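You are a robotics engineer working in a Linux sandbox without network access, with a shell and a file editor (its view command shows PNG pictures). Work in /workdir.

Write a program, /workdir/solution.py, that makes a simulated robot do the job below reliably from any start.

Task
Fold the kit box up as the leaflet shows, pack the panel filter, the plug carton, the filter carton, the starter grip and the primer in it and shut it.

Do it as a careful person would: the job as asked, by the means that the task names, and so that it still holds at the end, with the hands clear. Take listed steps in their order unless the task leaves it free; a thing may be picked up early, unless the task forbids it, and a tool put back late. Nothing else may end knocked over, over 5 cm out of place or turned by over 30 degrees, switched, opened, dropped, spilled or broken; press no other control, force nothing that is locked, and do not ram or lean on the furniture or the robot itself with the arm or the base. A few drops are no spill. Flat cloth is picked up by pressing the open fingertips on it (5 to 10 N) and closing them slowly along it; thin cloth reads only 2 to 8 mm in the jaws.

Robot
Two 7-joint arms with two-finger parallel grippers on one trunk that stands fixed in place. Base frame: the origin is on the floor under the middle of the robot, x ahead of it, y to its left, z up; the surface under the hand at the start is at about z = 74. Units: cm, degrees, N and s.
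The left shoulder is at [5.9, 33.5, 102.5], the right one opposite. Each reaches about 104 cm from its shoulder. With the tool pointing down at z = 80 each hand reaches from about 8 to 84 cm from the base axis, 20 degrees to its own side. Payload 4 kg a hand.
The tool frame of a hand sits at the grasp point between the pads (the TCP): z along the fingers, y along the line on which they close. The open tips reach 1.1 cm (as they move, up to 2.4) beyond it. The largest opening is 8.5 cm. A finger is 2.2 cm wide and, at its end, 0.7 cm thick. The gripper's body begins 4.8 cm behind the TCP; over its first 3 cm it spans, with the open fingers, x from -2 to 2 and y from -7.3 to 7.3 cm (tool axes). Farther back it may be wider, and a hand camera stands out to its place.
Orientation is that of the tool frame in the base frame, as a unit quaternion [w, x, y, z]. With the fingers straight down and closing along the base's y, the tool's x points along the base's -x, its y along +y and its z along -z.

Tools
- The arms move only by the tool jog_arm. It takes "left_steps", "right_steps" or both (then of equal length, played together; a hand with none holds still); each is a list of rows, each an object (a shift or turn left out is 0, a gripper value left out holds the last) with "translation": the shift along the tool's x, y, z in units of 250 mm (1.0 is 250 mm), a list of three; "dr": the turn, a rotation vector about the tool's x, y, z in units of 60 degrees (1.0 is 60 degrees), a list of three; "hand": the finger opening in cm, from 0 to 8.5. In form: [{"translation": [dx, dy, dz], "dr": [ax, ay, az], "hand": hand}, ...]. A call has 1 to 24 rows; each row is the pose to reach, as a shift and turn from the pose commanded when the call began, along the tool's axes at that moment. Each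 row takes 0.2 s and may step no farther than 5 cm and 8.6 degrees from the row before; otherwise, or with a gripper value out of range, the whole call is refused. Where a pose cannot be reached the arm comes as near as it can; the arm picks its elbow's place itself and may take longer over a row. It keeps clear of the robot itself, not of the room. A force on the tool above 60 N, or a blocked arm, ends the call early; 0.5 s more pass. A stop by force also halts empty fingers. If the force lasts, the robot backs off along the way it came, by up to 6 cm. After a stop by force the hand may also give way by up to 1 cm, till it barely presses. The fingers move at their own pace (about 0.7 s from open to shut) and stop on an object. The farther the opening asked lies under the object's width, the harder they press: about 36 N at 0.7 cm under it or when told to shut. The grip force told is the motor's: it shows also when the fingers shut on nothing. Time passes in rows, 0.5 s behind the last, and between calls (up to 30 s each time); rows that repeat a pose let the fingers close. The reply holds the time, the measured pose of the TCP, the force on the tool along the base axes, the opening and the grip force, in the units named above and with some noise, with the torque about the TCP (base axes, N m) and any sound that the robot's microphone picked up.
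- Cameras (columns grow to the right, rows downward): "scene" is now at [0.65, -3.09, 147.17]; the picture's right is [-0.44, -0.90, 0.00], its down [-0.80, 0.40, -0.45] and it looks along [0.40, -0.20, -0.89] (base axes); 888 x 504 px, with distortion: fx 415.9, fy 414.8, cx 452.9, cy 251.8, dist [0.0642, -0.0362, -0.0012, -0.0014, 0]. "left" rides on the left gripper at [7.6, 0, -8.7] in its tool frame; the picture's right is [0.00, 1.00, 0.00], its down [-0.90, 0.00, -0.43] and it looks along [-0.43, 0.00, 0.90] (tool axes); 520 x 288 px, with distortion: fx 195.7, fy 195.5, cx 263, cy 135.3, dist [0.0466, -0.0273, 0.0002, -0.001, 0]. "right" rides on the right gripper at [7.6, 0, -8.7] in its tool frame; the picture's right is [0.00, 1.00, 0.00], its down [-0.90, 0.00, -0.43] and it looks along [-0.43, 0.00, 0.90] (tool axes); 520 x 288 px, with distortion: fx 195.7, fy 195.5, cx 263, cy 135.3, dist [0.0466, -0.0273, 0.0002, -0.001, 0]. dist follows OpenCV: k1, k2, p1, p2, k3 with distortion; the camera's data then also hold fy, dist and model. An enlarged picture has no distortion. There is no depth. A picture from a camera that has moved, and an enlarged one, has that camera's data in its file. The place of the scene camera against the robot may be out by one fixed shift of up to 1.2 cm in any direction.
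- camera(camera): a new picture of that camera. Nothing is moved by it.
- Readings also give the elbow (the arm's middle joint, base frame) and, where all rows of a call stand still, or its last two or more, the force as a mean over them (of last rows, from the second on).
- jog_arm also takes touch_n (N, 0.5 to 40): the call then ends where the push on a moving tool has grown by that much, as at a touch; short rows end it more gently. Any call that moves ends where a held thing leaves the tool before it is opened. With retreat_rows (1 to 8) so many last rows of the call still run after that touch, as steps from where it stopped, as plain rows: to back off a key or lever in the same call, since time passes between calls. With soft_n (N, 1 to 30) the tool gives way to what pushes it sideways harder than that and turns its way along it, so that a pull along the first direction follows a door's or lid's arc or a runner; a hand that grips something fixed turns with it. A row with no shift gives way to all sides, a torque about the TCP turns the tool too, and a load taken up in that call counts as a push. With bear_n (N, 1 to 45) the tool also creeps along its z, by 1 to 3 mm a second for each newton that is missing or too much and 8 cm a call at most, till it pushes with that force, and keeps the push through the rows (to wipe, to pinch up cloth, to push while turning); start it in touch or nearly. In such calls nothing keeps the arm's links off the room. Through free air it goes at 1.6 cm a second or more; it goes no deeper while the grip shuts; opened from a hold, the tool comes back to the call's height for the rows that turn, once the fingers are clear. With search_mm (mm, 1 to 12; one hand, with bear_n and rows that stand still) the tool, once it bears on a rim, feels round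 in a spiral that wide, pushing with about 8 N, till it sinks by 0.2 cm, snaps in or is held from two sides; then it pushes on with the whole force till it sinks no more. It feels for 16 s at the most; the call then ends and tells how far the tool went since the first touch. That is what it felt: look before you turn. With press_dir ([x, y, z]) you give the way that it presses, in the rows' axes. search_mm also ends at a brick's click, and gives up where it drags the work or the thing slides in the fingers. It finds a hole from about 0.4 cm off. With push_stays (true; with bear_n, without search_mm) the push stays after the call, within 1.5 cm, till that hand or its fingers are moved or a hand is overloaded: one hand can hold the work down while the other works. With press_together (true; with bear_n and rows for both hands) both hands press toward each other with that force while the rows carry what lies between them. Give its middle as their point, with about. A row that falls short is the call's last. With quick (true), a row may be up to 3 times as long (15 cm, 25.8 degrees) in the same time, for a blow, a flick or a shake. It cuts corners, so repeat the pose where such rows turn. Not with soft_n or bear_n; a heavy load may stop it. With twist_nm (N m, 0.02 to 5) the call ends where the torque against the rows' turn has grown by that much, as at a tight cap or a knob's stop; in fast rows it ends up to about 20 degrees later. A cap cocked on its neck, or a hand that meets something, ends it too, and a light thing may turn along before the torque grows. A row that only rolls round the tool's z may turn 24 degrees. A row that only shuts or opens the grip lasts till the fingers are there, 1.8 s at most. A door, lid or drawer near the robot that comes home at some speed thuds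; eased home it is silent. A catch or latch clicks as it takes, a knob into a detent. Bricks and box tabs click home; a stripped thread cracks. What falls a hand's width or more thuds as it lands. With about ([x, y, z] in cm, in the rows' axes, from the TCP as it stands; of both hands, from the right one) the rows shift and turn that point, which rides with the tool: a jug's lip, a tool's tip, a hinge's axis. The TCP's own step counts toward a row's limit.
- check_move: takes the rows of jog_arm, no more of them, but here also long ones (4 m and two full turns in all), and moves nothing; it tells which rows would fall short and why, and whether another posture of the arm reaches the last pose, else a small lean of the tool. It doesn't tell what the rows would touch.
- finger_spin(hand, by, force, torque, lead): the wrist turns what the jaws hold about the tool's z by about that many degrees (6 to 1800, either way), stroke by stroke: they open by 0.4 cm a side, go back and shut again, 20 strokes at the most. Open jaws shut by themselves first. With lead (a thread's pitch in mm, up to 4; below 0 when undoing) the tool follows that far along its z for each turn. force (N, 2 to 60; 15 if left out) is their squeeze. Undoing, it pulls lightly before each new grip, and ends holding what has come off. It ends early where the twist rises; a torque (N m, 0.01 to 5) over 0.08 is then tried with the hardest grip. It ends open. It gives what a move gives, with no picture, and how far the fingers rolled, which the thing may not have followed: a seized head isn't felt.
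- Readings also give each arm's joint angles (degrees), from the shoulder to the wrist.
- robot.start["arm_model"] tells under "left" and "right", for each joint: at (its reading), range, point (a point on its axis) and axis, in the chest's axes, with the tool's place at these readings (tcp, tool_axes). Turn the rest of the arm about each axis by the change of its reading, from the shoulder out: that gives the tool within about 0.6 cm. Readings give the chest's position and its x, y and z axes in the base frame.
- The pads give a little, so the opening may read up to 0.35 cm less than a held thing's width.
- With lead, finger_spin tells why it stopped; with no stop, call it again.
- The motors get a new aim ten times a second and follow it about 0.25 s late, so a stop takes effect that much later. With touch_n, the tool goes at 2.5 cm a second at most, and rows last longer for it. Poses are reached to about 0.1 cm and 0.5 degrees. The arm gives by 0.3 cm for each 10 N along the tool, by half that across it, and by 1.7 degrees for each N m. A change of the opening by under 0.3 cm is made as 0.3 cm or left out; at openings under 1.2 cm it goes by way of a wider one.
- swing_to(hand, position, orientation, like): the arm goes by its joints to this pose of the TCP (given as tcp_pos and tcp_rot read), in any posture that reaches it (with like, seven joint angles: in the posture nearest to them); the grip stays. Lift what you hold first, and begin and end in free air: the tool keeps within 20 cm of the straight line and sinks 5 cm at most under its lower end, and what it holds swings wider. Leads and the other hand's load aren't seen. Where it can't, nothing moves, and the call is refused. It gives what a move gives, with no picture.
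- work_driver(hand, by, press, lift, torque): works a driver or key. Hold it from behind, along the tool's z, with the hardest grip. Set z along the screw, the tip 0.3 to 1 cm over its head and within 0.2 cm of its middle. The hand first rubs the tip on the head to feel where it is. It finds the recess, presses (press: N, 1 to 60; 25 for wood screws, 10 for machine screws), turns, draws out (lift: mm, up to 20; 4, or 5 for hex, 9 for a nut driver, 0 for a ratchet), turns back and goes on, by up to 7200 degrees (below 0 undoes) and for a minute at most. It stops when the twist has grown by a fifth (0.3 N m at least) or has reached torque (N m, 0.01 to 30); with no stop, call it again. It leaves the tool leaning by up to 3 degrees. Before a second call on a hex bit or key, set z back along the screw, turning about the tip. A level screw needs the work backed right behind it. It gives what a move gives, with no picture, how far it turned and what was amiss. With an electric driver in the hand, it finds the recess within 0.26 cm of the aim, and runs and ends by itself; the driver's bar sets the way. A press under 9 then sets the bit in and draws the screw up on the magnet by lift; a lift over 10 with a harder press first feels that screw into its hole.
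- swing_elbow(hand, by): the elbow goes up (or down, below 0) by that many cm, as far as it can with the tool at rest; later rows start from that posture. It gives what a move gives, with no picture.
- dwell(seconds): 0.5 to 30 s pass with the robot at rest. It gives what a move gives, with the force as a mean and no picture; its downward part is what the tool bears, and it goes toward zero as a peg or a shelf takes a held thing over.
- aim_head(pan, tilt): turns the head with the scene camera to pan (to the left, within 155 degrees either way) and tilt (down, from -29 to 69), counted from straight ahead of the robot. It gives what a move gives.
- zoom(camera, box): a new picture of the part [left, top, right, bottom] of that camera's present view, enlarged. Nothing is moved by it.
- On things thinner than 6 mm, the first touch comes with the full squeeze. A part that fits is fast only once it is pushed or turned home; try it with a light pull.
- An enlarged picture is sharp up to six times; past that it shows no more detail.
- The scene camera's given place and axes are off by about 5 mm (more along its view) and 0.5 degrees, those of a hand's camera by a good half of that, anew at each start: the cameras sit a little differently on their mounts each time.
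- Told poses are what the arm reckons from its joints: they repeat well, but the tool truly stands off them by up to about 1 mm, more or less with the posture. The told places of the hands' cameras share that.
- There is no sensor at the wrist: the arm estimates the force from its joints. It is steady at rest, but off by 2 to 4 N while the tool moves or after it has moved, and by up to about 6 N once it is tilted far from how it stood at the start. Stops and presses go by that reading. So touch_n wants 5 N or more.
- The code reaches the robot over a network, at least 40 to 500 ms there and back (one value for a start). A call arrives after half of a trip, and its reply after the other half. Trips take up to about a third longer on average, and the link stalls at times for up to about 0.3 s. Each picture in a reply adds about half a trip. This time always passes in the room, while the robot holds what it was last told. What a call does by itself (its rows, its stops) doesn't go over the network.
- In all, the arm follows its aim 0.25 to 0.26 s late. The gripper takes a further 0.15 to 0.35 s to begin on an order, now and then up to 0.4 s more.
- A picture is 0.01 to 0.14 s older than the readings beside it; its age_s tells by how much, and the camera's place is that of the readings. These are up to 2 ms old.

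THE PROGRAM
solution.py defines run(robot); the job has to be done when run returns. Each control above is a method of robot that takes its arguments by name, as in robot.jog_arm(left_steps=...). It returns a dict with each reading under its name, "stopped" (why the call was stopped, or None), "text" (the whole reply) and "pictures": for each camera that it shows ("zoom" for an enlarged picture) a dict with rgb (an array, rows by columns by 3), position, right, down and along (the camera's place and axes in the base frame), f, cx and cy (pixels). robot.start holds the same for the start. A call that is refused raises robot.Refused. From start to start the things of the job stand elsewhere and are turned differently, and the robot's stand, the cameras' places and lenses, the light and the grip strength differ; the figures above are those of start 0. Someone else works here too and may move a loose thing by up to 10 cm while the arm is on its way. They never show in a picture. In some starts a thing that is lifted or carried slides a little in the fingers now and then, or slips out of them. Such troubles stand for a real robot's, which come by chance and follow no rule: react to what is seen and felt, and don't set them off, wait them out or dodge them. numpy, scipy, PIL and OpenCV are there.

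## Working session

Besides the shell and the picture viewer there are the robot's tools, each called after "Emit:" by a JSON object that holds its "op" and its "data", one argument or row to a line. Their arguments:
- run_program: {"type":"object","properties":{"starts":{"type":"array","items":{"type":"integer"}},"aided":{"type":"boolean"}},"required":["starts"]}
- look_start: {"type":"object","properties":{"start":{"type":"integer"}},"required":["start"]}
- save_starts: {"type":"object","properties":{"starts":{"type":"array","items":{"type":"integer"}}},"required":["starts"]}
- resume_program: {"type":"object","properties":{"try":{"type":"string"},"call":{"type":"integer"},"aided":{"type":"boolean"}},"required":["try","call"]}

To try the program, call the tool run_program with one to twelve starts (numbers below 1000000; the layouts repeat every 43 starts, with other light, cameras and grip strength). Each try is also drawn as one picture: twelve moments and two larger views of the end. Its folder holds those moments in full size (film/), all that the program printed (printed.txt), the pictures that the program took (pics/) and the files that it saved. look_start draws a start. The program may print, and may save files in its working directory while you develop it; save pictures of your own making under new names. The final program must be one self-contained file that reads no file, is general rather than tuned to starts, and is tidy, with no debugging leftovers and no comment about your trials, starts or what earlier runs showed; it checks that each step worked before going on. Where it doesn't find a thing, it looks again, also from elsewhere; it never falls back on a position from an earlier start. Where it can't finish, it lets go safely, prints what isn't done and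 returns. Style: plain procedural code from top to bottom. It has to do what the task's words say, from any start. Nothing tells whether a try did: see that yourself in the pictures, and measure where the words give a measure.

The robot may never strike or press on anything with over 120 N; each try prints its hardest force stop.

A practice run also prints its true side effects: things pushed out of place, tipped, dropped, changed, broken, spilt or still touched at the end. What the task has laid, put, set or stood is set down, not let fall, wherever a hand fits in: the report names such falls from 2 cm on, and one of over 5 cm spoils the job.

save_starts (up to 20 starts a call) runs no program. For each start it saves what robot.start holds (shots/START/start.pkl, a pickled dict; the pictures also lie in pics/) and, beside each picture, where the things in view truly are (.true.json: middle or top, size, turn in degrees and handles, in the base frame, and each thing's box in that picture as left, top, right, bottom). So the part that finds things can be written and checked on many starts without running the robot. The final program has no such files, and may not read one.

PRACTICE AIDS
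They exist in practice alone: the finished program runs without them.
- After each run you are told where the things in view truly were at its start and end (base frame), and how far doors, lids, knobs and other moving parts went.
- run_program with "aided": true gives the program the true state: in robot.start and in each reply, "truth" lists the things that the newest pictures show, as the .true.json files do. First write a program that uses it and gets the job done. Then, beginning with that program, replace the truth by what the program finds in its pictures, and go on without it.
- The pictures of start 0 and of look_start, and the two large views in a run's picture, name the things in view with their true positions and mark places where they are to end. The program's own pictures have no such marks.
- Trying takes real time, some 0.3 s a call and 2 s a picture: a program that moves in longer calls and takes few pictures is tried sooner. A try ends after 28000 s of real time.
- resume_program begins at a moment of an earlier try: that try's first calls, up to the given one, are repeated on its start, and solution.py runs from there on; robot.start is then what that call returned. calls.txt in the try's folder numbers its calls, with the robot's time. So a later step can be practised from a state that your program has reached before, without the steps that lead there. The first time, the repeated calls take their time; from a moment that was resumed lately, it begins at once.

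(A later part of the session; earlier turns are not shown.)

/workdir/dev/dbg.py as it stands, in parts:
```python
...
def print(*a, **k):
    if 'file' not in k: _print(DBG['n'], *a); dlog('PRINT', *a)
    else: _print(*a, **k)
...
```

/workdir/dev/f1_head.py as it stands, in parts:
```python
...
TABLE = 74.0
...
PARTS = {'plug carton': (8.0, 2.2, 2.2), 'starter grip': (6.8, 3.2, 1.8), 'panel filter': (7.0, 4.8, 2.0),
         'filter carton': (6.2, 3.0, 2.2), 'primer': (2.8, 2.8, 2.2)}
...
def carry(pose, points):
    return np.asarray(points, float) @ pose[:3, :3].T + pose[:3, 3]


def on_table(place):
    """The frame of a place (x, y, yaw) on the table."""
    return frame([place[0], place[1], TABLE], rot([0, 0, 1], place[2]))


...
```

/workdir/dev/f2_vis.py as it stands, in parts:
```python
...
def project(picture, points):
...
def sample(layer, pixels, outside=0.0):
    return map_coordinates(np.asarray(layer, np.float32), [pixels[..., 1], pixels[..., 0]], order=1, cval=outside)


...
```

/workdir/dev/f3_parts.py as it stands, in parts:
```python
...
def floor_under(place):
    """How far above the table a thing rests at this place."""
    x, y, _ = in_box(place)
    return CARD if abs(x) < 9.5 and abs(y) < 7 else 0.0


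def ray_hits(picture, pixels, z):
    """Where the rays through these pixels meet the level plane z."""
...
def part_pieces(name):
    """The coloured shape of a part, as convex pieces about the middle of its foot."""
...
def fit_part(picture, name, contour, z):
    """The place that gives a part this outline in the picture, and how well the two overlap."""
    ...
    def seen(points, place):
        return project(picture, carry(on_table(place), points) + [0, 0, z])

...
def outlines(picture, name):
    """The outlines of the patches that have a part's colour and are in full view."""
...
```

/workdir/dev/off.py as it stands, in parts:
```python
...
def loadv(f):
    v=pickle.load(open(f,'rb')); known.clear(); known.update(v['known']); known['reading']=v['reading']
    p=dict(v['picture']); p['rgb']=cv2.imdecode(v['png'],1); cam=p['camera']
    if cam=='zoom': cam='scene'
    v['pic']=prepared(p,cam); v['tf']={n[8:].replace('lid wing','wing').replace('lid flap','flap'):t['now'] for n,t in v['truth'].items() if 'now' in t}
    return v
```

```bash
cd /workdir && ./lg 052_start4 156 172; echo; ./lg 052_start16 156 170;  ./lg 052_start16 176 194
```

```text
156    . fold_front_wall/roll_front_wall l[0, -5.9, 2.7] F[-2, 7, 7] w2/4 r[2.6, 2.9, 0.8] F[4, 1, 28] w0/22
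157    . fold_front_wall/roll_front_wall l[-0, -6.2, 2.5] F[2, 12, 3] w1.52/16 r[2.5, 2.7, 0.8] F[3, -1, 29] w0/22
158    . fold_front_wall/press_tabs_home r[5.9, -6.8, 6.7] F[-1, -1, 1] w0/26
159    . fold_front_wall/press_tabs_home r[5.8, -6.6, 6.1] F[0, -1, 11] w0/26
160   TXT stopped in row 6 (left hand): the held thing left the tool; the commanded pose is now the measured one
160    . fold_front_wall/press_tabs_home r[5.8, -6.5, 6] F[1, -1, 4] w0/26
161    . fold_front_wall/press_tabs_home l[-0, -6.9, 2.1] F[-2, -2, -0] w1.05/3 r[5.8, -6.4, 6] F[0, -0, 5] w0/26
162    . fold_front_wall/press_tabs_home r[5.8, -6.3, 5.8] F[0, -1, 20] w0/26
163    . fold_front_wall/press_tabs_home r[5.8, -6.3, 5.8] F[2, -2, 29] w0/26
164    . fold_front_wall/press_tabs_home r[5.8, -6.3, 5.8] F[3, -3, 33] w0/26
165    . fold_front_wall/press_tabs_home r[5.8, -6.3, 5.7] F[5, -4, 39] w0/26
166    . fold_front_wall/press_tabs_home r[5.8, -6.3, 5.7] F[6, -5, 44] w0/26
167   TXT stopped in row 3 (right hand): the force on the tool passed its limit at 60 N (the readings are from after the stop); the commanded pose is now the measured one
167    . fold_front_wall/press_tabs_home r[6, -5.8, 5.2] F[2, -1, 2] w0/26
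167 PRINT Trouble on the way to roll the front wall in: stopped in row 3 (right hand): the force on the tool passed its limit at 60 N (the readings are from after the stop); the commanded pose is now the measured one.
168   TXT stopped in row 10 (left hand): the arm was blocked; the commanded pose is now the measured one
168    . stow/park l[-13.6, -11.8, 12.9] F[0, -2, 0] w1.2/8 r[1.8, -9, 7.7] F[1, 1, 0] w0/26
169   TXT left hand out of reach, approached as far as the arm can: row 1
170    . work_through/let_go l[-14.1, -11.9, 15.7] F[1, -1, -2] w1.25/8 r[1.7, -9.1, 7.8] F[-1, 1, -0] w0/25
171    . stow/park l[-42.1, -18.8, 18.6] F[-0, 0, -0] w1.2/7 r[1.7, -9.1, 7.8] F[-1, -0, -0] w0/26
172    . stow/park r[62, 1, 18.9] F[-1, 0, 1] w0/26
172 === STEP 3 roll the front wall in t=385

156    . fold_front_wall/press_tabs_home r[6, -6.9, 6.7] F[0, 0, 0] w0/35
157    . fold_front_wall/press_tabs_home r[5.9, -6.7, 6.2] F[4, 0, 16] w0/35
158    . fold_front_wall/press_tabs_home r[5.9, -6.7, 6.1] F[5, -3, 28] w0/34
159    . fold_front_wall/press_tabs_home r[5.9, -7.1, 5.5] F[6, -11, 27] w0/34
160    . fold_front_wall/press_tabs_home r[5.9, -7, 5.5] F[6, -12, 32] w0/34
161    . fold_front_wall/press_tabs_home r[5.9, -6.9, 5.5] F[7, -12, 37] w0/35
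162    . fold_front_wall/press_tabs_home r[5.9, -6.8, 5.4] F[7, -12, 40] w0/35
163    . fold_front_wall/press_tabs_home r[5.9, -6.8, 5.4] F[8, -14, 45] w0/34
164   TXT stopped in row 3 (left hand): the held thing left the tool; the commanded pose is now the measured one
164    . fold_front_wall/press_tabs_home r[5.9, -7, 5.4] F[2, -2, 1] w0/35
165    . fold_front_wall/press_tabs_home l[0.1, -6.4, 2.7] F[-1, 7, 6] w1.12/7 r[5.8, -7.1, 5.4] F[1, -2, 2] w0/34
166    . fold_front_wall/press_tabs_home r[6, -6.6, 6.7] F[2, 2, -1] w0/34
167    . fold_front_wall/grip l[0.2, -6.7, 2.9] F[-0, 2, -0] w3.53/1 r[6, -6.6, 6.8] F[2, 3, -2] w0/35
168    . fold_front_wall/park l[-24, -6, 15.7] F[-1, 1, -1] w3.49/0 r[24, -6, 15.6] F[-1, -1, 1] w0/34
168 PRINT Trouble on the way to roll the front wall in: the tabs have not clicked home.
169    . stow/park l[-52.9, -10.8, 18.7] F[1, -1, -1] w3.49/0
170    . stow/park r[53.1, -10.4, 18.5] F[-3, -1, 2] w0/34
170 === STEP 3 roll the front wall in t=363
176    . fold_front_wall/hold r[2.4, 2.7, 0.8] F[2, 4, 24] w0/33
177    . fold_front_wall/hold r[2.4, 2.7, 0.8] F[1, 6, 23] w0/33
178 LOC [51.4, 0.3, -91.1] err[-0.1, 0, 0.1] yaw-0.1 | rbe=85 rs=80 rfe=82 iw=79 fw=52 lbe=85 wt=29 ls=81
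178 ANG front wall 52 true 52.3 scene:[52]
179    . roll_front_wall/travel l[0, -10.2, 9.1] F[0, 1, -1] w8.53/0 r[2.4, 2.6, 0.8] F[1, 5, 24] w0/33
180    . fold_front_wall/roll_front_wall l[-0, -9.5, 3.3] F[-1, 2, 5] w8.53/1 r[2.4, 2.6, 0.8] F[1, 5, 23] w0/33
181    . fold_front_wall/roll_front_wall l[-0.1, -3.7, 6.9] F[0, -5, -5] w8.53/1 r[2.4, 2.6, 0.8] F[1, 5, 24] w0/33
182    . fold_front_wall/roll_front_wall l[-0.1, -5.6, 5.5] F[-0, -2, -2] w3.56/2 r[2.4, 2.6, 0.8] F[1, 5, 24] w0/33
183    . fold_front_wall/roll_front_wall l[0, -5.5, 4] F[-2, -6, 7] w3.6/3 r[2.4, 2.6, 0.8] F[1, 5, 23] w0/33
184    . fold_front_wall/roll_front_wall l[0, -5.4, 3.6] F[-2, -6, 16] w3.82/7 r[2.4, 2.6, 0.8] F[1, 5, 23] w0/33
185    . fold_front_wall/roll_front_wall l[0.1, -6, 3.3] F[-2, -3, 17] w2.52/24 r[2.4, 2.6, 0.8] F[1, 5, 23] w0/33
186    . fold_front_wall/roll_front_wall l[0.1, -6.6, 2.8] F[0, -2, 10] w1.22/15 r[2.4, 2.6, 0.8] F[1, 5, 23] w0/33
187    . fold_front_wall/press_tabs_home r[6, -7.1, 6.9] F[1, 2, 1] w0/35
188    . fold_front_wall/press_tabs_home r[5.9, -7, 6] F[2, 0, 7] w0/35
189    . fold_front_wall/press_tabs_home r[5.9, -6.9, 5.9] F[5, -4, 19] w0/35
190    . fold_front_wall/press_tabs_home r[5.9, -6.8, 5.8] F[7, -6, 28] w0/34
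191    . fold_front_wall/press_tabs_home r[5.9, -6.8, 5.8] F[7, -7, 32] w0/34
192   TXT heard: click, click / stopped in row 5 (left hand): the held thing left the tool; the commanded pose is now the measured one
192    . fold_front_wall/press_tabs_home r[5.9, -6.7, 5.8] F[2, -0, 3] w0/34
193    . fold_front_wall/press_tabs_home l[-0.1, -6.9, 2.1] F[-2, 3, -2] w1.01/2 r[5.9, -6.8, 5.8] F[3, -1, 4] w0/34
194    . fold_front_wall/press_tabs_home r[5.9, -6.7, 5.7] F[8, -12, 44] w0/32
```

```bash
cd /workdir && ./lg 052_start2 55 104
```

```text
55    . fold_up/bend l[-2.3, -0, 0.8] F[-4, -0, 25] w0/14 r[11.8, 0, 7] F[-1, 0, -1] w0/19
57    . fold_up/park l[-2.3, -0, 0.8] F[-3, 0, 25] w0/14 r[23.9, -6, 15.8] F[-0, 0, 1] w0/18
58 LOC [53.8, 11.7, -84.2] err[-0.1, -0.2, 0.1] yaw-0.2 | ls=80 lbe=-27 lfe=-27 rs=78 rbe=-18
58 ANG right side 78 true 78.2 scene:[78] right:[78]
59    . fold_sides/park l[-24, -6, 15.8] F[1, -0, 1] w0/20
59 === STEP 2 fold the ears in t=124
60    . hold/travel r[2.4, 0, 10] F[-1, -2, -1] w0/19
61 LOC [53.7, 11.8, -84.2] err[-0, -0.1, -0] yaw-0.2 | rs=78 rbe=-18 rfe=-18 ls=80 lbe=-27
62    . fold_ears/hold r[2.4, 0, 1.7] F[-0, -3, -2] w0/19
63    . fold_ears/hold r[2.4, 0.1, 0.9] F[2, -6, 9] w0/14
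64    . fold_ears/hold r[2.4, 0.1, 0.8] F[2, -6, 21] w0/14
65    . fold_ears/hold r[2.4, 0.1, 0.8] F[-1, -2, 19] w0/14
66 LOC [53.7, 11.8, -84.2] err[0, -0.1, 0.1] yaw-0.2 | rs=78 rbe=-18 rfe=-18 ls=80 lbe=-27
66 ANG left front ear -27 true None scene:[-27]
66 ANG left back ear -27 true -26.7 scene:[-27]
67    . sweep_ear/travel l[-13.2, -7.2, 8.2] F[-0, 1, 2] w0/19 r[2.4, 0.1, 0.8] F[-2, -3, 19] w0/14
68    . fold_ears/sweep_ear l[-13.1, -7.2, 1.2] F[0, -1, 2] w0/19 r[2.4, 0.1, 0.8] F[-1, -2, 19] w0/14
69    . fold_ears/sweep_ear l[-7.2, -10.4, 1.2] F[-1, -1, 2] w0/19 r[2.4, 0.1, 0.8] F[-2, -2, 19] w0/14
70    . fold_ears/sweep_ear l[-9.2, -10.2, 1.2] F[1, -2, 1] w3/0 r[2.4, 0.1, 0.8] F[-2, -2, 19] w0/14
71    . fold_ears/sweep_ear l[-9.2, -3.7, 1.2] F[0, -0, 1] w3/0 r[2.4, 0.1, 0.8] F[-1, -2, 19] w0/14
72    . fold_ears/sweep_ear l[-9.2, -10.5, 8.2] F[0, -0, -0] w3/0 r[2.4, 0.1, 0.8] F[-1, -2, 19] w0/14
73    . sweep_ear/travel l[-13.1, 7, 8.3] F[-0, -0, 1] w0/19 r[2.4, 0.1, 0.8] F[-1, -3, 19] w0/14
74    . fold_ears/sweep_ear l[-13.1, 7.1, 1.2] F[-0, -0, 2] w0/20 r[2.4, 0.1, 0.8] F[-1, -3, 19] w0/14
75    . fold_ears/sweep_ear l[-7.2, 10.2, 1.3] F[-1, -0, 1] w0/19 r[2.4, 0.1, 0.8] F[-1, -2, 19] w0/14
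76    . fold_ears/sweep_ear l[-9.2, 10.1, 1.3] F[1, 2, 1] w3/0 r[2.4, 0.1, 0.8] F[-1, -3, 19] w0/14
77    . fold_ears/sweep_ear l[-9.4, 4, 1.5] F[-2, 9, 3] w3.04/1 r[2.4, -0.5, 0.8] F[1, -9, 22] w0/14
78    . fold_ears/sweep_ear l[-9.2, 10.3, 8.2] F[0, 1, -0] w3/0 r[2.4, -0.5, 0.8] F[1, -9, 22] w0/14
79    . fold_ears/park l[-23.9, -6, 15.8] F[0, 1, 0] w3/0 r[2.4, -0.5, 0.8] F[1, -8, 22] w0/14
80    fit 0.34
82 LOC [52.2, 11.5, -71.8] err[-0, -0.1, 0.1] yaw0.2 | rs=78 rbe=-18 rfe=-18 lfe=79 ls=80 lbe=53
82 ANG left front ear 79 true 78.9 scene:[79]
82 ANG left back ear 53 true 53.1 scene:[53]
83    . sweep_ear/travel l[-13.2, 7.1, 8.2] F[-1, -0, 1] w0/20 r[2.5, 0.6, 0.8] F[-1, -8, 22] w0/14
84    . fold_ears/sweep_ear l[-13, 7, 1.2] F[0, 0, 2] w0/20 r[2.5, 0.6, 0.8] F[-1, -8, 22] w0/14
85    . fold_ears/sweep_ear l[-7.2, 10.2, 1.2] F[-0, 0, 1] w0/20 r[2.5, 0.6, 0.8] F[-1, -8, 22] w0/14
86    . fold_ears/sweep_ear l[-9.1, 10.1, 1.2] F[2, 1, 0] w3/0 r[2.5, 0.6, 0.8] F[-1, -8, 22] w0/14
87    . fold_ears/sweep_ear l[-9.5, 4.2, 1.5] F[-2, 11, 3] w3.04/2 r[2.6, 0.5, 0.9] F[-0, -11, 23] w0/14
88    . fold_ears/sweep_ear l[-9.2, 10.3, 8.2] F[1, -1, -2] w3/0 r[2.6, 0.5, 0.9] F[-0, -11, 23] w0/14
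89    . fold_ears/park l[-24, -6, 15.8] F[0, 1, -0] w3/0 r[2.6, 0.5, 0.9] F[0, -11, 23] w0/14
90    fit 0.55
90 LOC [51.3, 10.8, -59.7] err[0.2, -0.2, 0.1] yaw-0.7 | rs=78 rbe=-18 rfe=-18 lfe=79 ls=80 lbe=57
90 ANG left front ear 77 true 78.7 scene:[77]
90 ANG left back ear 59 true 56.7 scene:[59]
91    . sweep_ear/travel l[-13.1, 7.1, 8.2] F[0, 0, 1] w0/20 r[2.5, 1.1, 0.9] F[-2, -10, 23] w0/14
92    . fold_ears/sweep_ear l[-13.1, 7, 1.2] F[0, 0, 2] w0/20 r[2.5, 1.1, 0.8] F[-2, -10, 23] w0/14
93    . fold_ears/sweep_ear l[-7.2, 10.2, 1.3] F[-1, 1, 1] w0/20 r[2.5, 1.2, 0.8] F[-3, -10, 23] w0/13
94    . fold_ears/sweep_ear l[-9.2, 10.1, 1.2] F[1, -1, 1] w3/0 r[2.5, 1.2, 0.8] F[-3, -9, 23] w0/14
95    . fold_ears/sweep_ear l[-9.4, 4.1, 1.4] F[0, 10, 2] w3.04/1 r[2.7, 1.2, 0.8] F[-0, -11, 23] w0/14
96    . fold_ears/sweep_ear l[-9.3, 10.3, 8.3] F[1, 1, -1] w3/0 r[2.7, 1.2, 0.8] F[-0, -10, 22] w0/14
97    . fold_ears/park l[-24, -6.1, 15.7] F[-0, -1, -0] w3/0 r[2.7, 1.2, 0.8] F[-0, -10, 22] w0/14
98    fit 0.27
100 LOC [50.4, 9.9, -45.2] err[-0.1, -0.1, 0.1] yaw-0.2 | rs=78 rbe=-18 rfe=-18 lbe=58 lfe=79 ls=77
100 ANG left front ear 79 true 78.6 scene:[79]
100 ANG left back ear 55 true 58.1 scene:[55]
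100 PRINT Trouble on the way to fold the ears in: the left ears do not stay in.
101    . stow/park l[-37.2, 23.6, 18.8] F[1, 0, 1] w3/0 r[2.9, 1.8, 0.8] F[-3, -9, 22] w0/14
102    . stow/park r[38, -51, 18.6] F[-1, -0, -1] w0/19
102 === STEP 2 fold the ears in t=206
103    . hold/travel r[2.4, -0, 9.6] F[-1, -1, -1] w0/19
104 LOC [50.4, 9.8, -45.3] err[-0.1, -0.1, -0] yaw-0.3 | rs=78 rbe=-18 rfe=-18 lfe=79 ls=77 lbe=58
```

```bash
cd /workdir && for d in runs/05[012]*; do echo "$(basename $d): $(grep -h 'hold/travel' $d/log.txt | sed 's/.*hold\/travel //; s/ F\[[^]]*\] w[^ ]*//g' | awk '{printf "%s%s%s ", $1,$2,$3}')"; done | cut -c1-220; for d in runs/05[012]*; do echo "$(basename $d): $(grep -h 'sweep_ear' $d/log.txt | awk 'NR%6==5' | grep -o '[lr]\[[^]]*\] F\[[^]]*\] w[23]' | sed 's/\.0\b//g; s/, /,/g; s/ w[23]//' | head -5| tr '\n' ' ')"; done
```

```text
050_start11: r[2.5,-0.1,10.0] l[-2.5,0.2,10.0] r[2.5,-0.1,10.0] l[-2.6,0.2,10.0] r[2.4,3.0,10.1] l[-2.6,19.9,9.9] l[-2.6,19.9,0.8] 
050_start9: r[2.4,0.0,9.8] l[-2.5,-0.0,9.7] r[2.5,0.0,9.8] l[-2.6,0.0,9.7] l[-2.5,3.0,9.8] l[-2.4,2.8,9.8] l[-2.4,19.8,10.0] l[-2.5,19.8,0.9] 
051_start12: r[2.5,0.1,9.9] l[-2.5,0.2,9.8] r[2.6,0.1,9.9] l[-2.5,0.2,9.8] r[2.5,3.1,9.9] r[2.4,3.0,9.8] l[-2.6,20.1,9.8] l[-2.6,20.0,0.8] 
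051_start16: r[2.5,-0.0,9.6] l[-2.5,0.2,9.7] r[2.5,0.1,9.7] l[-2.6,0.2,9.8] r[2.5,3.0,9.7] r[2.5,2.9,9.7] r[2.5,3.0,9.9] 
051_start19: r[2.4,0.0,10.1] l[-2.5,-0.1,9.9] r[2.4,0.0,9.9] l[-2.5,-0.0,9.9] r[2.4,3.0,10.0] l[-2.5,20.0,9.9] l[-2.5,20.1,0.9] 
051_start4: r[2.4,0.1,9.7] l[-2.5,0.0,9.8] r[2.5,0.1,9.8] l[-2.5,-0.0,9.9] r[2.5,3.1,9.8] r[2.8,2.3,8.1] r[2.7,2.4,6.9] 
051_start7: r[2.4,0.0,9.9] l[-2.4,-0.2,9.7] r[2.4,0.1,10.0] l[-2.4,-0.2,9.8] r[2.4,3.0,10.0] l[-2.5,20.0,9.9] l[-2.5,20.0,0.8] 
052_start1: r[2.5,0.0,9.9] l[-2.5,0.1,9.7] r[2.6,0.1,9.8] l[-2.5,0.2,9.8] l[-2.5,3.1,9.8] l[-2.4,20.0,9.7] l[-2.5,19.9,0.8] 
052_start16: r[2.5,-0.1,9.9] l[-2.5,0.0,9.8] r[2.5,-0.0,9.8] l[-2.6,-0.0,9.8] r[2.4,2.9,9.9] r[2.3,2.8,10.0] r[2.5,20.0,9.7] l[-2.5,20.0,9.8] 
052_start2: r[2.4,0.0,10.0] l[-2.4,-0.1,10.1] r[2.4,0.0,10.0] r[2.4,-0.0,9.6] l[-10.2,-2.1,11.8] l[-2.4,0.0,9.7] r[2.7,0.0,10.2] l[-2.5,0.0,9.8] 
052_start4: r[2.5,0.0,9.7] l[-2.5,0.0,9.7] r[2.5,0.1,9.8] l[-2.5,-0.0,9.8] r[2.5,3.0,9.9] 
052_start5: r[2.5,0.0,9.8] l[-2.6,0.1,9.7] r[2.5,0.1,9.8] l[-2.6,0.1,9.7] r[2.5,3.1,9.8] l[-2.4,20.0,9.9] l[-2.5,20.1,0.8] 
052_start7: r[2.3,0.0,10.0] l[-2.4,-0.1,9.8] r[2.5,0.1,10.0] l[-2.4,-0.1,9.8] r[2.4,3.0,10.0] l[-2.6,20.1,9.8] l[-2.5,19.9,0.8] 
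050_start11: l[-9.4,-3.4,1.1] F[0,0,-1] l[-9.4,3.8,1.1] F[0,1,1] r[9.3,-3.7,1.1] F[1,-1,2] r[9.3,3.5,1.2] F[-0,-0,1] 
050_start9: l[-9.4,-3.7,1] F[-0,-0,-1] l[-9.3,3.6,1] F[-1,2,-0] r[9.4,-3.6,0.9] F[-2,-1,1] r[9.4,3.7,0.9] F[-1,1,0] 
051_start12: l[-9.4,-3.3,1] F[-1,-3,0] l[-9.4,3.8,1] F[1,-0,-1] r[9.4,-3.5,1] F[-1,-2,1] r[9.4,3.6,1.1] F[-1,-1,2] 
051_start16: l[-9.5,-3.4,0.9] F[0,-0,-0] l[-9.5,3.8,0.9] F[1,1,-0] r[9.4,-3.6,0.8] F[-1,-1,1] r[9.4,3.7,0.8] F[-2,-2,1] 
051_start19: l[-9.3,-3.7,1] F[2,-2,-2] l[-9.3,3.5,1.1] F[0,0,-0] r[9.2,-3.7,1] F[0,-1,1] r[9.3,3.6,1.1] F[1,2,-0] 
051_start4: l[-9.4,-3.6,1] F[0,-2,-0] l[-9.4,3.7,0.9] F[1,1,-1] r[9.3,-3.5,0.9] F[-0,1,1] r[9.4,3.7,1] F[-0,1,0] 
051_start7: l[-9.3,-3.8,1] F[0,-1,1] l[-9.2,3.5,1] F[1,2,-1] r[9.3,-3.6,1.1] F[0,-1,-0] r[9.3,3.6,1.1] F[-1,-1,0] 
052_start1: l[-9.4,-3.5,0.9] F[2,0,-0] l[-9.4,3.7,1] F[-0,-0,1] r[9.5,-3.6,1] F[1,-1,-1] r[9.4,3.6,1] F[1,1,-2] 
052_start16: l[-9.4,-3.5,0.9] F[1,-1,-2] l[-9.5,3.7,0.9] F[0,1,-1] r[9.4,-3.7,1] F[-2,-0,2] r[9.3,3.6,1] F[-1,-0,2] 
052_start2: l[-9.2,-3.7,1.2] F[0,-0,1] l[-9.4,4,1.5] F[-2,9,3] l[-9.5,4.2,1.5] F[-2,11,3] l[-9.4,4.1,1.4] F[0,10,2] l[-9.4,4.3,1] F[-3,10,2] 
052_start4: l[-9.4,-3.6,0.9] F[1,0,-1] l[-9.4,3.6,0.9] F[1,-0,0] r[9.4,-3.5,0.9] F[-0,-2,0] r[9.4,3.6,0.9] F[-0,0,-0] 
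052_start5: l[-9.5,-3.6,0.9] F[2,-1,2] l[-9.4,3.7,0.9] F[1,-1,0] r[9.4,-3.6,1] F[0,2,-4] r[9.3,3.6,1] F[0,2,-2] 
052_start7: l[-9.3,-3.7,0.9] F[-0,-2,0] l[-9.2,3.5,1] F[0,3,0] r[9.2,-3.6,1.1] F[-1,-1,-2] r[9.3,3.6,1.2] F[-0,-0,-0] 
```

```bash
cd /workdir && ./lg 052_start7 272 300; ./lg 052_start7 372 396;  grep "^3[89][0-9] " runs/052_start7/joints.txt | sed 's/\.0\b//g' | tail -12; grep PLACE runs/052_start7/log.txt
```

```text
272    . put/grip l[-3.9, 3.6, 1.5] F[-1, 0, 2] w2.97/0
273    . pack/put l[-3.6, 3.7, 13.6] F[-2, -0, -1] w8.5/0
275    . pack/park l[-24.1, -5.9, 17] F[1, 1, -1] w8.5/0
275 PACKED plug carton True [-4.1, 3.7, 179.6]
275 === STEP 8 pack the starter grip t=586
275 GRASP starter grip ('right', [35.3, -14.3, 77], 73, [0, 0, -1], 3.2, 5)
276    . pick/travel r[27.3, -4, 9.9] F[1, -2, -1] w8.5/0
277 GRASP starter grip ('right', [35.4, -14.3, 77], 69, [0, 0, -1], 3.2, 5)
278    . pick/travel r[27.4, -3.9, 8.8] F[-0, -1, 1] w5.04/0
279    . pack/pick r[27.4, -4, 3.4] F[-1, -1, -1] w5.04/0
280    . pick/lower r[27.3, -3.9, 0.8] F[-1, -2, -1] w5.04/0
281    . pick/grip r[27.3, -3.9, 0.6] F[-1, -2, -1] w3.18/19
282    . pack/pick r[27.4, -3.9, 3.5] F[1, 0, -1] w3.18/19
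283 HELD starter grip True [0, -0, -0.1] 0
284 LOC [44.2, 11.9, -100.1] err[0.2, -0.1, 0.1] yaw-0.1 | rs=88 rfe=90 ls=88 rbe=84 lbe=84 rw=90 wt=74 iw=105 fw=90
285    . put/carry_to r[4.3, 3.3, 6.7] F[-0, -2, -1] w3.18/19
286    . pack/put r[4.3, 3.2, 3.9] F[-2, -1, 1] w3.18/19
287    . pack/put r[4.3, 3.3, 0.9] F[1, -2, 3] w3.18/19
288    . put/grip r[4.3, 3.3, 0.9] F[0, -1, 1] w3.92/0
289    . pack/put r[4.3, 3.2, 13.1] F[-1, -2, -2] w8.5/0
290 PART starter grip right err 29.37 9.1 tilt 0
291    . pack/park r[24, -5.9, 16.9] F[0, 1, 0] w8.5/0
291 PACKED starter grip False [31.3, -8.3, 189.2]
291 PRINT Trouble on the way to pack the starter grip: the starter grip does not lie in its place.
292    . stow/park l[-40, -10.2, 20] F[1, 1, 1] w8.5/0
293    . stow/park r[64.5, 8.3, 19.8] F[-1, -1, -1] w8.5/0
293 === STEP 8 pack the starter grip t=622
293 GRASP starter grip ('right', [30.5, -17.5, 77], 91, [0, 0, -1], 3.2, 5)
294    . pick/travel r[31.4, -8.4, 10] F[1, -2, -1] w8.5/0
296    . stow/park l[-39.8, -10.3, 20] F[-1, 1, 2] w8.5/0 r[64.5, 8.3, 20] F[-1, -2, -1] w8.5/0
297 PART starter grip missed in scene
299 PART starter grip missed in scene
372 LOC [44.3, 11.8, -99.6] err[0.2, 0, 0.1] yaw-0.6 | ls=88 lbe=84 lw=91 bw=35 rs=88 wt=74 iw=105 fw=90
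373    . put/carry_to l[0.8, -1.7, 6.7] F[-2, 1, 0] w2.2/16
374    . pack/put l[0.8, -1.7, 3.8] F[-1, 1, 3] w2.2/17
375    . pack/put l[0.8, -1.7, 0.8] F[-2, 0, 4] w2.2/17
376    . put/grip l[0.8, -1.7, 0.8] F[-2, 1, 2] w2.9/0
377    . pack/put l[0.8, -1.7, 13.3] F[-2, -0, -0] w8.5/0
379    . pack/park l[-24, -6.1, 17] F[-1, 0, 2] w8.5/0
379 PACKED primer True [0.8, -1.5, 96.1]
379 === STEP 12 shut the lid t=793
380    . shut_lid/park l[-24, -6.1, 17] F[-1, 0, 2] w8.5/0 r[23.9, -6.1, 17.1] F[-1, -1, -1] w8.5/0
381 LOC [44.3, 11.9, -99.7] err[0.2, 0.1, 0.1] yaw-0.7 | rs=88 ls=88 rfe=90 lbe=84 rbe=84 wt=74 lw=91 rw=90 iw=105
382    . shut_lid/travel r[6.5, -7, 10.1] F[0, -2, -2] w0/27
383 LOC [44.3, 11.8, -99.6] err[0.2, 0, 0.1] yaw-0.6 | rfe=90 wt=74 rs=88 iw=105 fw=90 rbe=84 bw=35 ls=88 lbe=84
384    . s/shut_lid r[6.5, -7.1, 6.8] F[1, -4, -1] w0/27
385    . s/shut_lid r[6.5, -6.9, 6] F[7, -4, 23] w0/24
386    . shut_lid/travel l[-18, 21.1, 16.3] F[-1, -0, 1] w0/26
387    . s/shut_lid l[-0, 24.4, 6.6] F[-0, 1, 1] w0/28
388    . s/shut_lid l[-0, 6.5, 16.2] F[-1, 4, 0] w0/28
389    . s/shut_lid l[-0.1, 1.3, 10.2] F[-1, 1, 4] w0/27
390    . s/shut_lid r[6.5, -7, 6.5] F[1, -4, -1] w0/27
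391   TXT right hand out of reach, approached as far as the arm can: row 2 (row 2: joint 4 at its end (1 is at the shoulder); short by 3.1 cm and 0 degrees)
391    . s/shut_lid r[8.4, -7.9, 8.6] F[0, -3, -2] w0/27
391 PRINT Trouble on the way to shut the lid: a pose is out of reach.
392    . stow/park l[-40, -10.1, 18.6] F[-1, -1, 2] w0/28
393   TXT right hand out of reach, approached as far as the arm can: row 5 (row 5: joint 4 at its end (1 is at the shoulder); short by 2.8 cm and 3 degrees)
393    . stow/park r[13.9, -6.2, 12.7] F[-0, -1, -1] w0/28
394   TXT right hand out of reach, approached as far as the arm can: row 1
395   TXT right hand out of reach, approached as far as the arm can: row 1 (row 1: joint 4 at its end (1 is at the shoulder); short by 2 cm and 0 degrees)
395    . work_through/let_go r[14.4, -6.4, 13.5] F[-0, -2, -3] w0/28
395 PRINT Trouble letting go: a pose is out of reach.
395 === STEP 12 shut the lid t=835
396    . shut_lid/park l[-24, -6, 15.6] F[-3, -1, 2] w0/27 r[24, -6, 15.7] F[-0, -3, -2] w0/27
384 s/shut_lid r [35, 5, 82] h270 j[13, 55, -51, 142, -24, -58, -98] e[39, -26, 127]
385 s/shut_lid r [35, 5, 82] h270 j[14, 58, -50, 143, -22, -62, -98] e[40, -25, 125]
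386 shut_lid/travel l [68, 27, 92] h170 j[0, 54, 18, 48, -37, 89, 25] e[40, 33, 127]
387 s/shut_lid l [68, 9, 83] h170 j[16, 61, 15, 53, -40, 73, 16] e[42, 24, 123]
388 s/shut_lid l [51, 12, 92] h170 j[20, 32, 16, 94, -38, 62, 23] e[27, 26, 138]
389 s/shut_lid l [46, 13, 86] h170 j[20, 32, 14, 108, -43, 51, 33] e[27, 26, 138]
390 s/shut_lid r [35, 5, 82] h270 j[14, 55, -50, 142, -24, -58, -98] e[40, -26, 127]
391 s/shut_lid r [34, 3, 84] h270 j[2, 80, -85, 145, -44, -82, -65] e[47, -33, 111]
392 stow/park l [41, 53, 95] h170 j[-4, 20, 34, 104, -13, 60, 53] e[21, 35, 142]
393 stow/park r [35, -2, 88] h261 j[-14, 57, -85, 145, -56, -55, -55] e[40, -42, 126]
395 work_through/let_go r [35, -3, 89] h261 j[-15, 53, -84, 145, -57, -51, -56] e[38, -43, 128]
396 shut_lid/park l [42, 36, 92] h170 j[17, 18, 29, 113, -11, 52, 27] e[19, 30, 142] r [34, -11, 92] h250 j[-13, 46, -85, 112, -132, -72, 20] e[35, -41, 132]
18 PLACE [47.9, 11.4, -113.5] -> [47.9, 11.4, -113.5] [] edge 23.25
40 PLACE [47.8, 11.2, -113.3] -> [52.0, 12.0, -100.0] [] edge 23.25
53 PLACE [51.9, 11.9, -100.4] -> [51.9, 11.9, -100.4] [] edge 23.25
166 PLACE [51.9, 11.8, -101.6] -> [42.0, 12.0, -100.0] [] edge 23.25
179 PLACE [42.2, 12.0, -100.4] -> [42.2, 12.0, -100.4] [] edge 23.25
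246 PLACE [42.0, 11.8, -99.4] -> [44.0, 12.0, -100.0] [] edge 23.25
259 PLACE [44.2, 11.9, -100.1] -> [44.2, 11.9, -100.1] [] edge 23.25
```

```bash
cd /workdir && ./lg 052_start7 299 325 | grep -v "   \. "; ls runs/052_start7/ | grep "^v29[0-9]"; cat tmp/t6.py | head -30; cat dev/off.py
```

```text
299 PART starter grip missed in scene
301 PART starter grip missed in scene
313 PART starter grip right err 0.29 -2.8 tilt 0
314 GRASP starter grip ('left', [46.8, 7.3, 77.3], 77, [0, 0, -1], 3.2, 5)
316 PART starter grip left err 0.33 -3.1 tilt 0
316 PART primer left err 0.44 0 tilt 0
316 GRASP starter grip ('left', [46.9, 7.3, 77.3], 77, [0, 0, -1], 3.2, 5)
322 HELD starter grip True [0.2, 0.1, 0] 0
323 LOC [44.3, 11.8, -99.5] err[0.2, 0, 0.1] yaw-0.5 | rbe=84 rs=88 bw=35 wt=74 rfe=90 iw=105 fw=90 lbe=84 rw=90
v290_81_parts.pkl
v295_82_parts.pkl
v297_83_parts.pkl
v299_84_parts.pkl
# part finder on all saved samples
exec(open('/workdir/dev/off.py').read())
import os
names=[n for n in PARTS if len(sys.argv)<2 or any(a in n for a in sys.argv[1].split(','))]
def samples():
    for s in range(20):
        fresh(); known['box']=np.array([200,0,0.]); f=glob.glob(f'/workdir/shots/{s}/pics/*scene.png')[0]
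        p=fake(loadpic(f),'scene'); p['hidden'][:]=False
        st=pickle.load(open(f'/workdir/shots/{s}/start.pkl','rb')); known['reading']=st; p=prepared(loadpic(f),'scene')
        t=json.load(open(f[:-4]+'.true.json')); t=t if isinstance(t,list) else t.get('things',t)
        yield f'shot{s}',p,{x['name']:x for x in t},False
    seen=set()
    for f in sorted(glob.glob('/workdir/runs/*/v*_parts.pkl')):
        v=loadv(f); key=(f.split('_start')[1].split('/')[0],v['pic']['camera'],tuple(np.round(v['pic']['eye']/2)),tuple(np.round(v['pic']['along'],1)),len(known['packed']))
        if key in seen or not v['truth']: continue
        seen.add(key); yield f[14:-10],v['pic'],v['truth'],True
stat={}
for tag,p,tr,cal in samples():
    for n in names:
        t=tr.get(n); r=find_part(p,n); cam='scene' if p['camera']=='scene' else 'hand'
        if t is None:
            if r is not None and cal: print(tag,n,'FALSE?',r.round(1))
            continue
        pts=project(p,carry(on_table([*t['centre'][:2],t['yaw']]),np.vstack(part_pieces(n)))); vis=sample(p['hidden'],pts,1).max()==0
        if r is None:
            if vis: print(tag,cam,n,'miss',t['centre'],pts.mean(0).round()); stat.setdefault((n,cam,'miss'),[]).append(1)
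            continue
        e=np.linalg.norm(r[:2]-t['centre'][:2]); a=0 if n=='primer' else abs((r[2]-t['yaw']+90)%180-90)
        if cal: stat.setdefault((n,cam,'e'),[]).append(e); stat.setdefault((n,cam,'a'),[]).append(a)
        if e>(0.5 if cal else 2.6) or a>7: print(tag,cam,n,'err',round(e,2),round(a,1),'vis',vis)
# offline helpers: load saved pictures as the program would see them
import json,glob,pickle,sys,time
for _f in sorted(glob.glob('/workdir/dev/f[0-9]_*.py')): exec(open(_f).read())
def loadpic(f):
    p=json.load(open(f[:-4]+'.json')); p['rgb']=cv2.imread(f)[...,::-1].copy(); return p
def overlay(pic,place,folds,marks=None,out=None,k=1):
    im=pic['rgb'][...,::-1].copy(); im[pic['hidden']]=im[pic['hidden']]//2+np.array([60,0,0],np.uint8)
    im=cv2.resize(im,None,fx=k,fy=k,interpolation=cv2.INTER_CUBIC)
    fr=panel_frames(place,folds)
    for n,p in PANELS.items():
        P=at_height(np.array(p[3]),CARD); P=np.vstack([np.linspace(a,b,8) for a,b in zip(P,np.roll(P,-1,0))])
        cv2.polylines(im,[np.round(((project(pic,carry(fr[n],P))+.5)*k-.5)*8).astype(np.int32)],True,(0,0,255),1,cv2.LINE_AA,3)
    if marks is not None:
        for q in marks[2]: cv2.circle(im,tuple(int(v) for v in (q+.5)*k),1,(0,255,0),-1)
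    if out: cv2.imwrite(out,im)
    return im
def reach(w): return 2.4-5.715*(1-np.sqrt(1-((w/2-0.5)/5.715)**2))
def fresh(): known.clear(); known.update(mounts={c:np.zeros(6) for c in ('scene','left','right')},greys={})
def measured(h):
    q=known['reading'][h+'_tcp_rot']; return frame(known['reading'][h+'_tcp_pos'],Rotation.from_quat([*q[1:],q[0]]).as_matrix())
def fake(p,cam):
    known['reading']=r={h+k:v for h,s in SIDE.items() for k,v in (('_elbow',[10,-60*s,130]),('_grip_width',8.5),('_tcp_pos',[35,-53*s,100]),('_tcp_rot',[0,0,1,0]))}
    if cam!='scene':
        A=np.array([p['right'],p['down'],p['along']]).T; C=np.array([[0,1,0],[-.903,0,-.43],[-.43,0,.903]]).T; R=A@C.T
        q=Rotation.from_matrix(R).as_quat(); r[cam+'_tcp_pos']=np.array(p['position'])-R@[7.6,0,-8.7]; r[cam+'_tcp_rot']=[q[3],*q[:3]]
    return prepared(p,cam)
def loadv(f):
    v=pickle.load(open(f,'rb')); known.clear(); known.update(v['known']); known['reading']=v['reading']
    p=dict(v['picture']); p['rgb']=cv2.imdecode(v['png'],1); cam=p['camera']
    if cam=='zoom': cam='scene'
    v['pic']=prepared(p,cam); v['tf']={n[8:].replace('lid wing','wing').replace('lid flap','flap'):t['now'] for n,t in v['truth'].items() if 'now' in t}
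    return v
```

```bash
cd /workdir && cat > tmp/t10.py <<'E'
exec(open('/workdir/dev/off.py').read())
name=sys.argv[1]; ims=[]
for f in sys.argv[2:]:
    v=loadv(f); p=v['pic']; im=p['rgb'][...,::-1].copy()
    length,width,height=PARTS[name]
    for c in outlines(p,name):
        spots=ray_hits(p,c,TABLE+height/2)[:,:2]; area=cv2.contourArea(cv2.convexHull(spots.astype(np.float32))); x,y=spots.mean(0)
        if 0.3<area/(length*width)<3.5:
            r=fit_part(p,name,c,floor_under([x,y,0])); print(f[-20:],r[0].round(1),round(r[1],2),round(area/(length*width),2)); cv2.polylines(im,[c],True,(0,0,255),1)
    print('true',v['truth'].get(name,{}).get('centre'))
    ims.append(cv2.resize(im,None,fx=900/im.shape[1],fy=900/im.shape[1]))
cv2.imwrite('/workdir/tmp/o.png',np.hstack([i[:498] for i in ims]))
E
python3 tmp/t10.py 'starter grip' runs/052_start7/v290_81_parts.pkl runs/052_start7/v297_83_parts.pkl
```

```text
t7/v290_81_parts.pkl [46.6  6.9 80.2] 0.75 0.7
t7/v290_81_parts.pkl [46.6  6.9 80.2] 0.75 0.7
t7/v290_81_parts.pkl [ 30.5 -17.5  89.1] 0.77 1.01
t7/v290_81_parts.pkl [ 35.3 -12.1  45.4] 0.67 1.48
t7/v290_81_parts.pkl [ 40.2  -7.  103.8] 0.33 0.32
t7/v290_81_parts.pkl [26.4  8.4 92.5] 0.67 0.93
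t7/v290_81_parts.pkl [46.6  6.9 80.2] 0.75 0.7
t7/v290_81_parts.pkl [25.7 18.8 43.5] 0.36 0.4
true [46.6, 7.1, 75.2]
t7/v297_83_parts.pkl [ 17.5 -21.4  91.5] 0.39 0.31
t7/v297_83_parts.pkl [17.8  5.8 90. ] 0.58 0.49
t7/v297_83_parts.pkl [36.8 12.5 80.8] 0.27 0.93
t7/v297_83_parts.pkl [47.1  7.3 80.2] 0.57 0.62
t7/v297_83_parts.pkl [ 56.4 -74.7 333.6] 0.34 0.34
t7/v297_83_parts.pkl [ 62.   26.  344.5] 0.52 0.64
t7/v297_83_parts.pkl [ 63.2  31.3 160.2] 0.54 0.56
t7/v297_83_parts.pkl [ 85.4  12.3 339.1] 0.55 0.66
t7/v297_83_parts.pkl [ 89.2  55.8 263.9] 0.29 0.37
t7/v297_83_parts.pkl [ 89.3  63.6 275.1] 0.61 1.02
t7/v297_83_parts.pkl [ 92.2  32.6 290. ] 0.31 0.44
t7/v297_83_parts.pkl [ 94.5  46.1 285.8] 0.51 1.25
t7/v297_83_parts.pkl [ 98.6   2.2 220.9] 0.44 0.5
t7/v297_83_parts.pkl [102.3  63.1 132.8] 0.23 0.38
t7/v297_83_parts.pkl [ 97.  -90.2 159.9] 0.6 1.51
t7/v297_83_parts.pkl [104.8  15.8 273. ] 0.31 0.32
t7/v297_83_parts.pkl [103.3 -84.5 279.4] 0.6 1.39
t7/v297_83_parts.pkl [105.7 -94.1  84.3] 0.29 0.34
t7/v297_83_parts.pkl [ 18.8 -43.9 -67.3] 0.56 0.51
t7/v297_83_parts.pkl [ 21.1  35.9 130.6] 0.41 0.38
t7/v297_83_parts.pkl [23.1 13.  88.9] 0.16 0.61
t7/v297_83_parts.pkl [47.1  7.3 80.2] 0.57 0.62
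t7/v297_83_parts.pkl [ 56.4 -74.7 333.6] 0.34 0.34
t7/v297_83_parts.pkl [19.8 38.8 73.6] 0.52 2.08
t7/v297_83_parts.pkl [ 19.8 -36.7 107.2] 0.45 2.1
t7/v297_83_parts.pkl [ 38.5  73.2 398. ] 0.53 0.68
t7/v297_83_parts.pkl [ 56.4 -74.7 333.6] 0.34 0.34
t7/v297_83_parts.pkl [47.1  7.3 80.2] 0.57 0.62
t7/v297_83_parts.pkl [ 48.7 -20.3 287.7] 0.63 1.51
t7/v297_83_parts.pkl [51.6 29.8  8.9] 0.48 0.44
t7/v297_83_parts.pkl [ 55.1  73.9 264.5] 0.66 0.98
t7/v297_83_parts.pkl [ 56.4 -74.7 333.6] 0.34 0.34
t7/v297_83_parts.pkl [ 61.7  29.9 315.6] 0.38 2.35
t7/v297_83_parts.pkl [ 84.1 -84.6 311.6] 0.37 0.47
t7/v297_83_parts.pkl [ 86.5 -58.4 259. ] 0.21 2.2
t7/v297_83_parts.pkl [ 92.3 -22.7 110. ] 0.48 2.95
t7/v297_83_parts.pkl [ 97.4 -60.9  96.2] 0.31 1.29
t7/v297_83_parts.pkl [ 102.9 -107.7   59.6] 0.77 1.47
t7/v297_83_parts.pkl [105.7 -94.1  84.3] 0.29 0.34
t7/v297_83_parts.pkl [124.4 -36.1  38.2] 0.25 2.9
t7/v297_83_parts.pkl [127.5 -27.5 289.1] 0.55 1.06
true [46.6, 7.1, 75.2]
```

View /workdir/tmp/o.png

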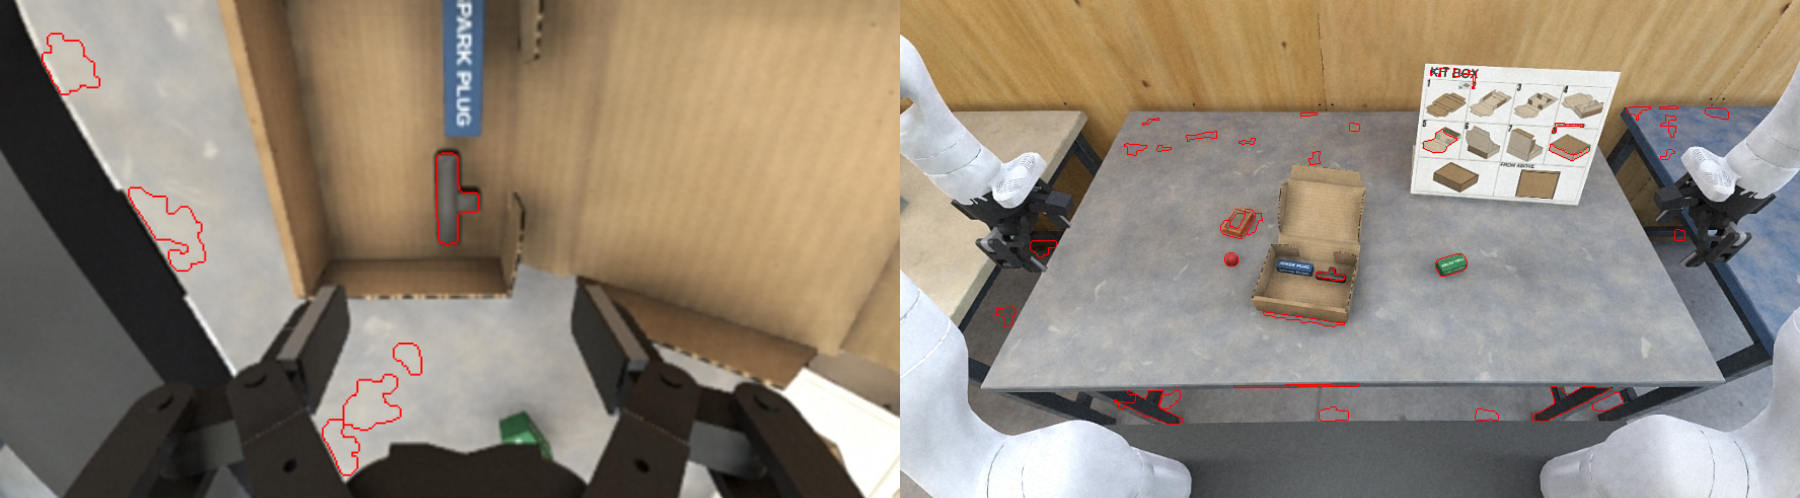

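```bash
cd /workdir && cat > tmp/t11.py <<'E'
exec(open('/workdir/dev/off.py').read())
name='starter grip'; rows=[]; seen=set()
for f in sorted(glob.glob('/workdir/runs/05*/v*_parts.pkl')):
    v=loadv(f); p=v['pic']; t=v['truth'].get(name)
    if not t or t['centre'][2]<75.1: continue
    key=(f.split('_start')[1].split('/')[0],p['camera']=='scene')
    if key in seen: continue
    pts=project(p,carry(on_table([*t['centre'][:2],t['yaw']]),np.vstack(part_pieces(name))+[0,0,.3]))
    if sample(p['hidden'],pts,1).max()>0: continue
    seen.add(key); c=pts.mean(0).astype(int); r=int(np.ptp(pts,axis=0).max()*0.8)
    cut=lambda a: cv2.resize(cv2.getRectSubPix(a.astype(np.float32),(2*r,2*r),(float(c[0]),float(c[1]))),(130,130))
    g=lambda a: np.dstack([np.clip(a,0,255)]*3)
    rows.append(np.vstack([cut(p['rgb'][...,::-1]),g(cut(p['warmth'])*400+40),g(cut(p['light'])*150+200)]).astype(np.uint8))
    i=(int(c[1]),int(c[0])); print(key,[round(float(p[k][i]),2) for k in('warmth','green','light')],'card',[round(float(np.median(cut(p[k]))),2) for k in('warmth','green','light')])
cv2.imwrite('/workdir/tmp/o.png',np.hstack(rows[:13]))
E
python3 tmp/t11.py
```

```text
('11', False) [0.06, 0.0, -0.78] card [0.42, 0.04, -0.53]
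('9', False) [0.0, 0.0, -0.6] card [0.37, 0.04, -0.41]
('12', False) [0.01, -0.01, -0.76] card [0.39, 0.04, -0.51]
('19', False) [0.08, -0.01, -0.86] card [0.4, 0.04, -0.53]
('1', False) [0.02, -0.0, -0.73] card [0.4, 0.04, -0.49]
('16', False) [-0.01, 0.01, -0.65] card [0.39, 0.04, -0.49]
('5', False) [0.01, -0.01, -0.7] card [0.4, 0.04, -0.46]
('7', False) [0.03, 0.0, -0.61] card [0.41, 0.04, -0.41]
('7', True) [0.06, 0.02, -0.68] card [0.4, 0.05, -0.35]
```

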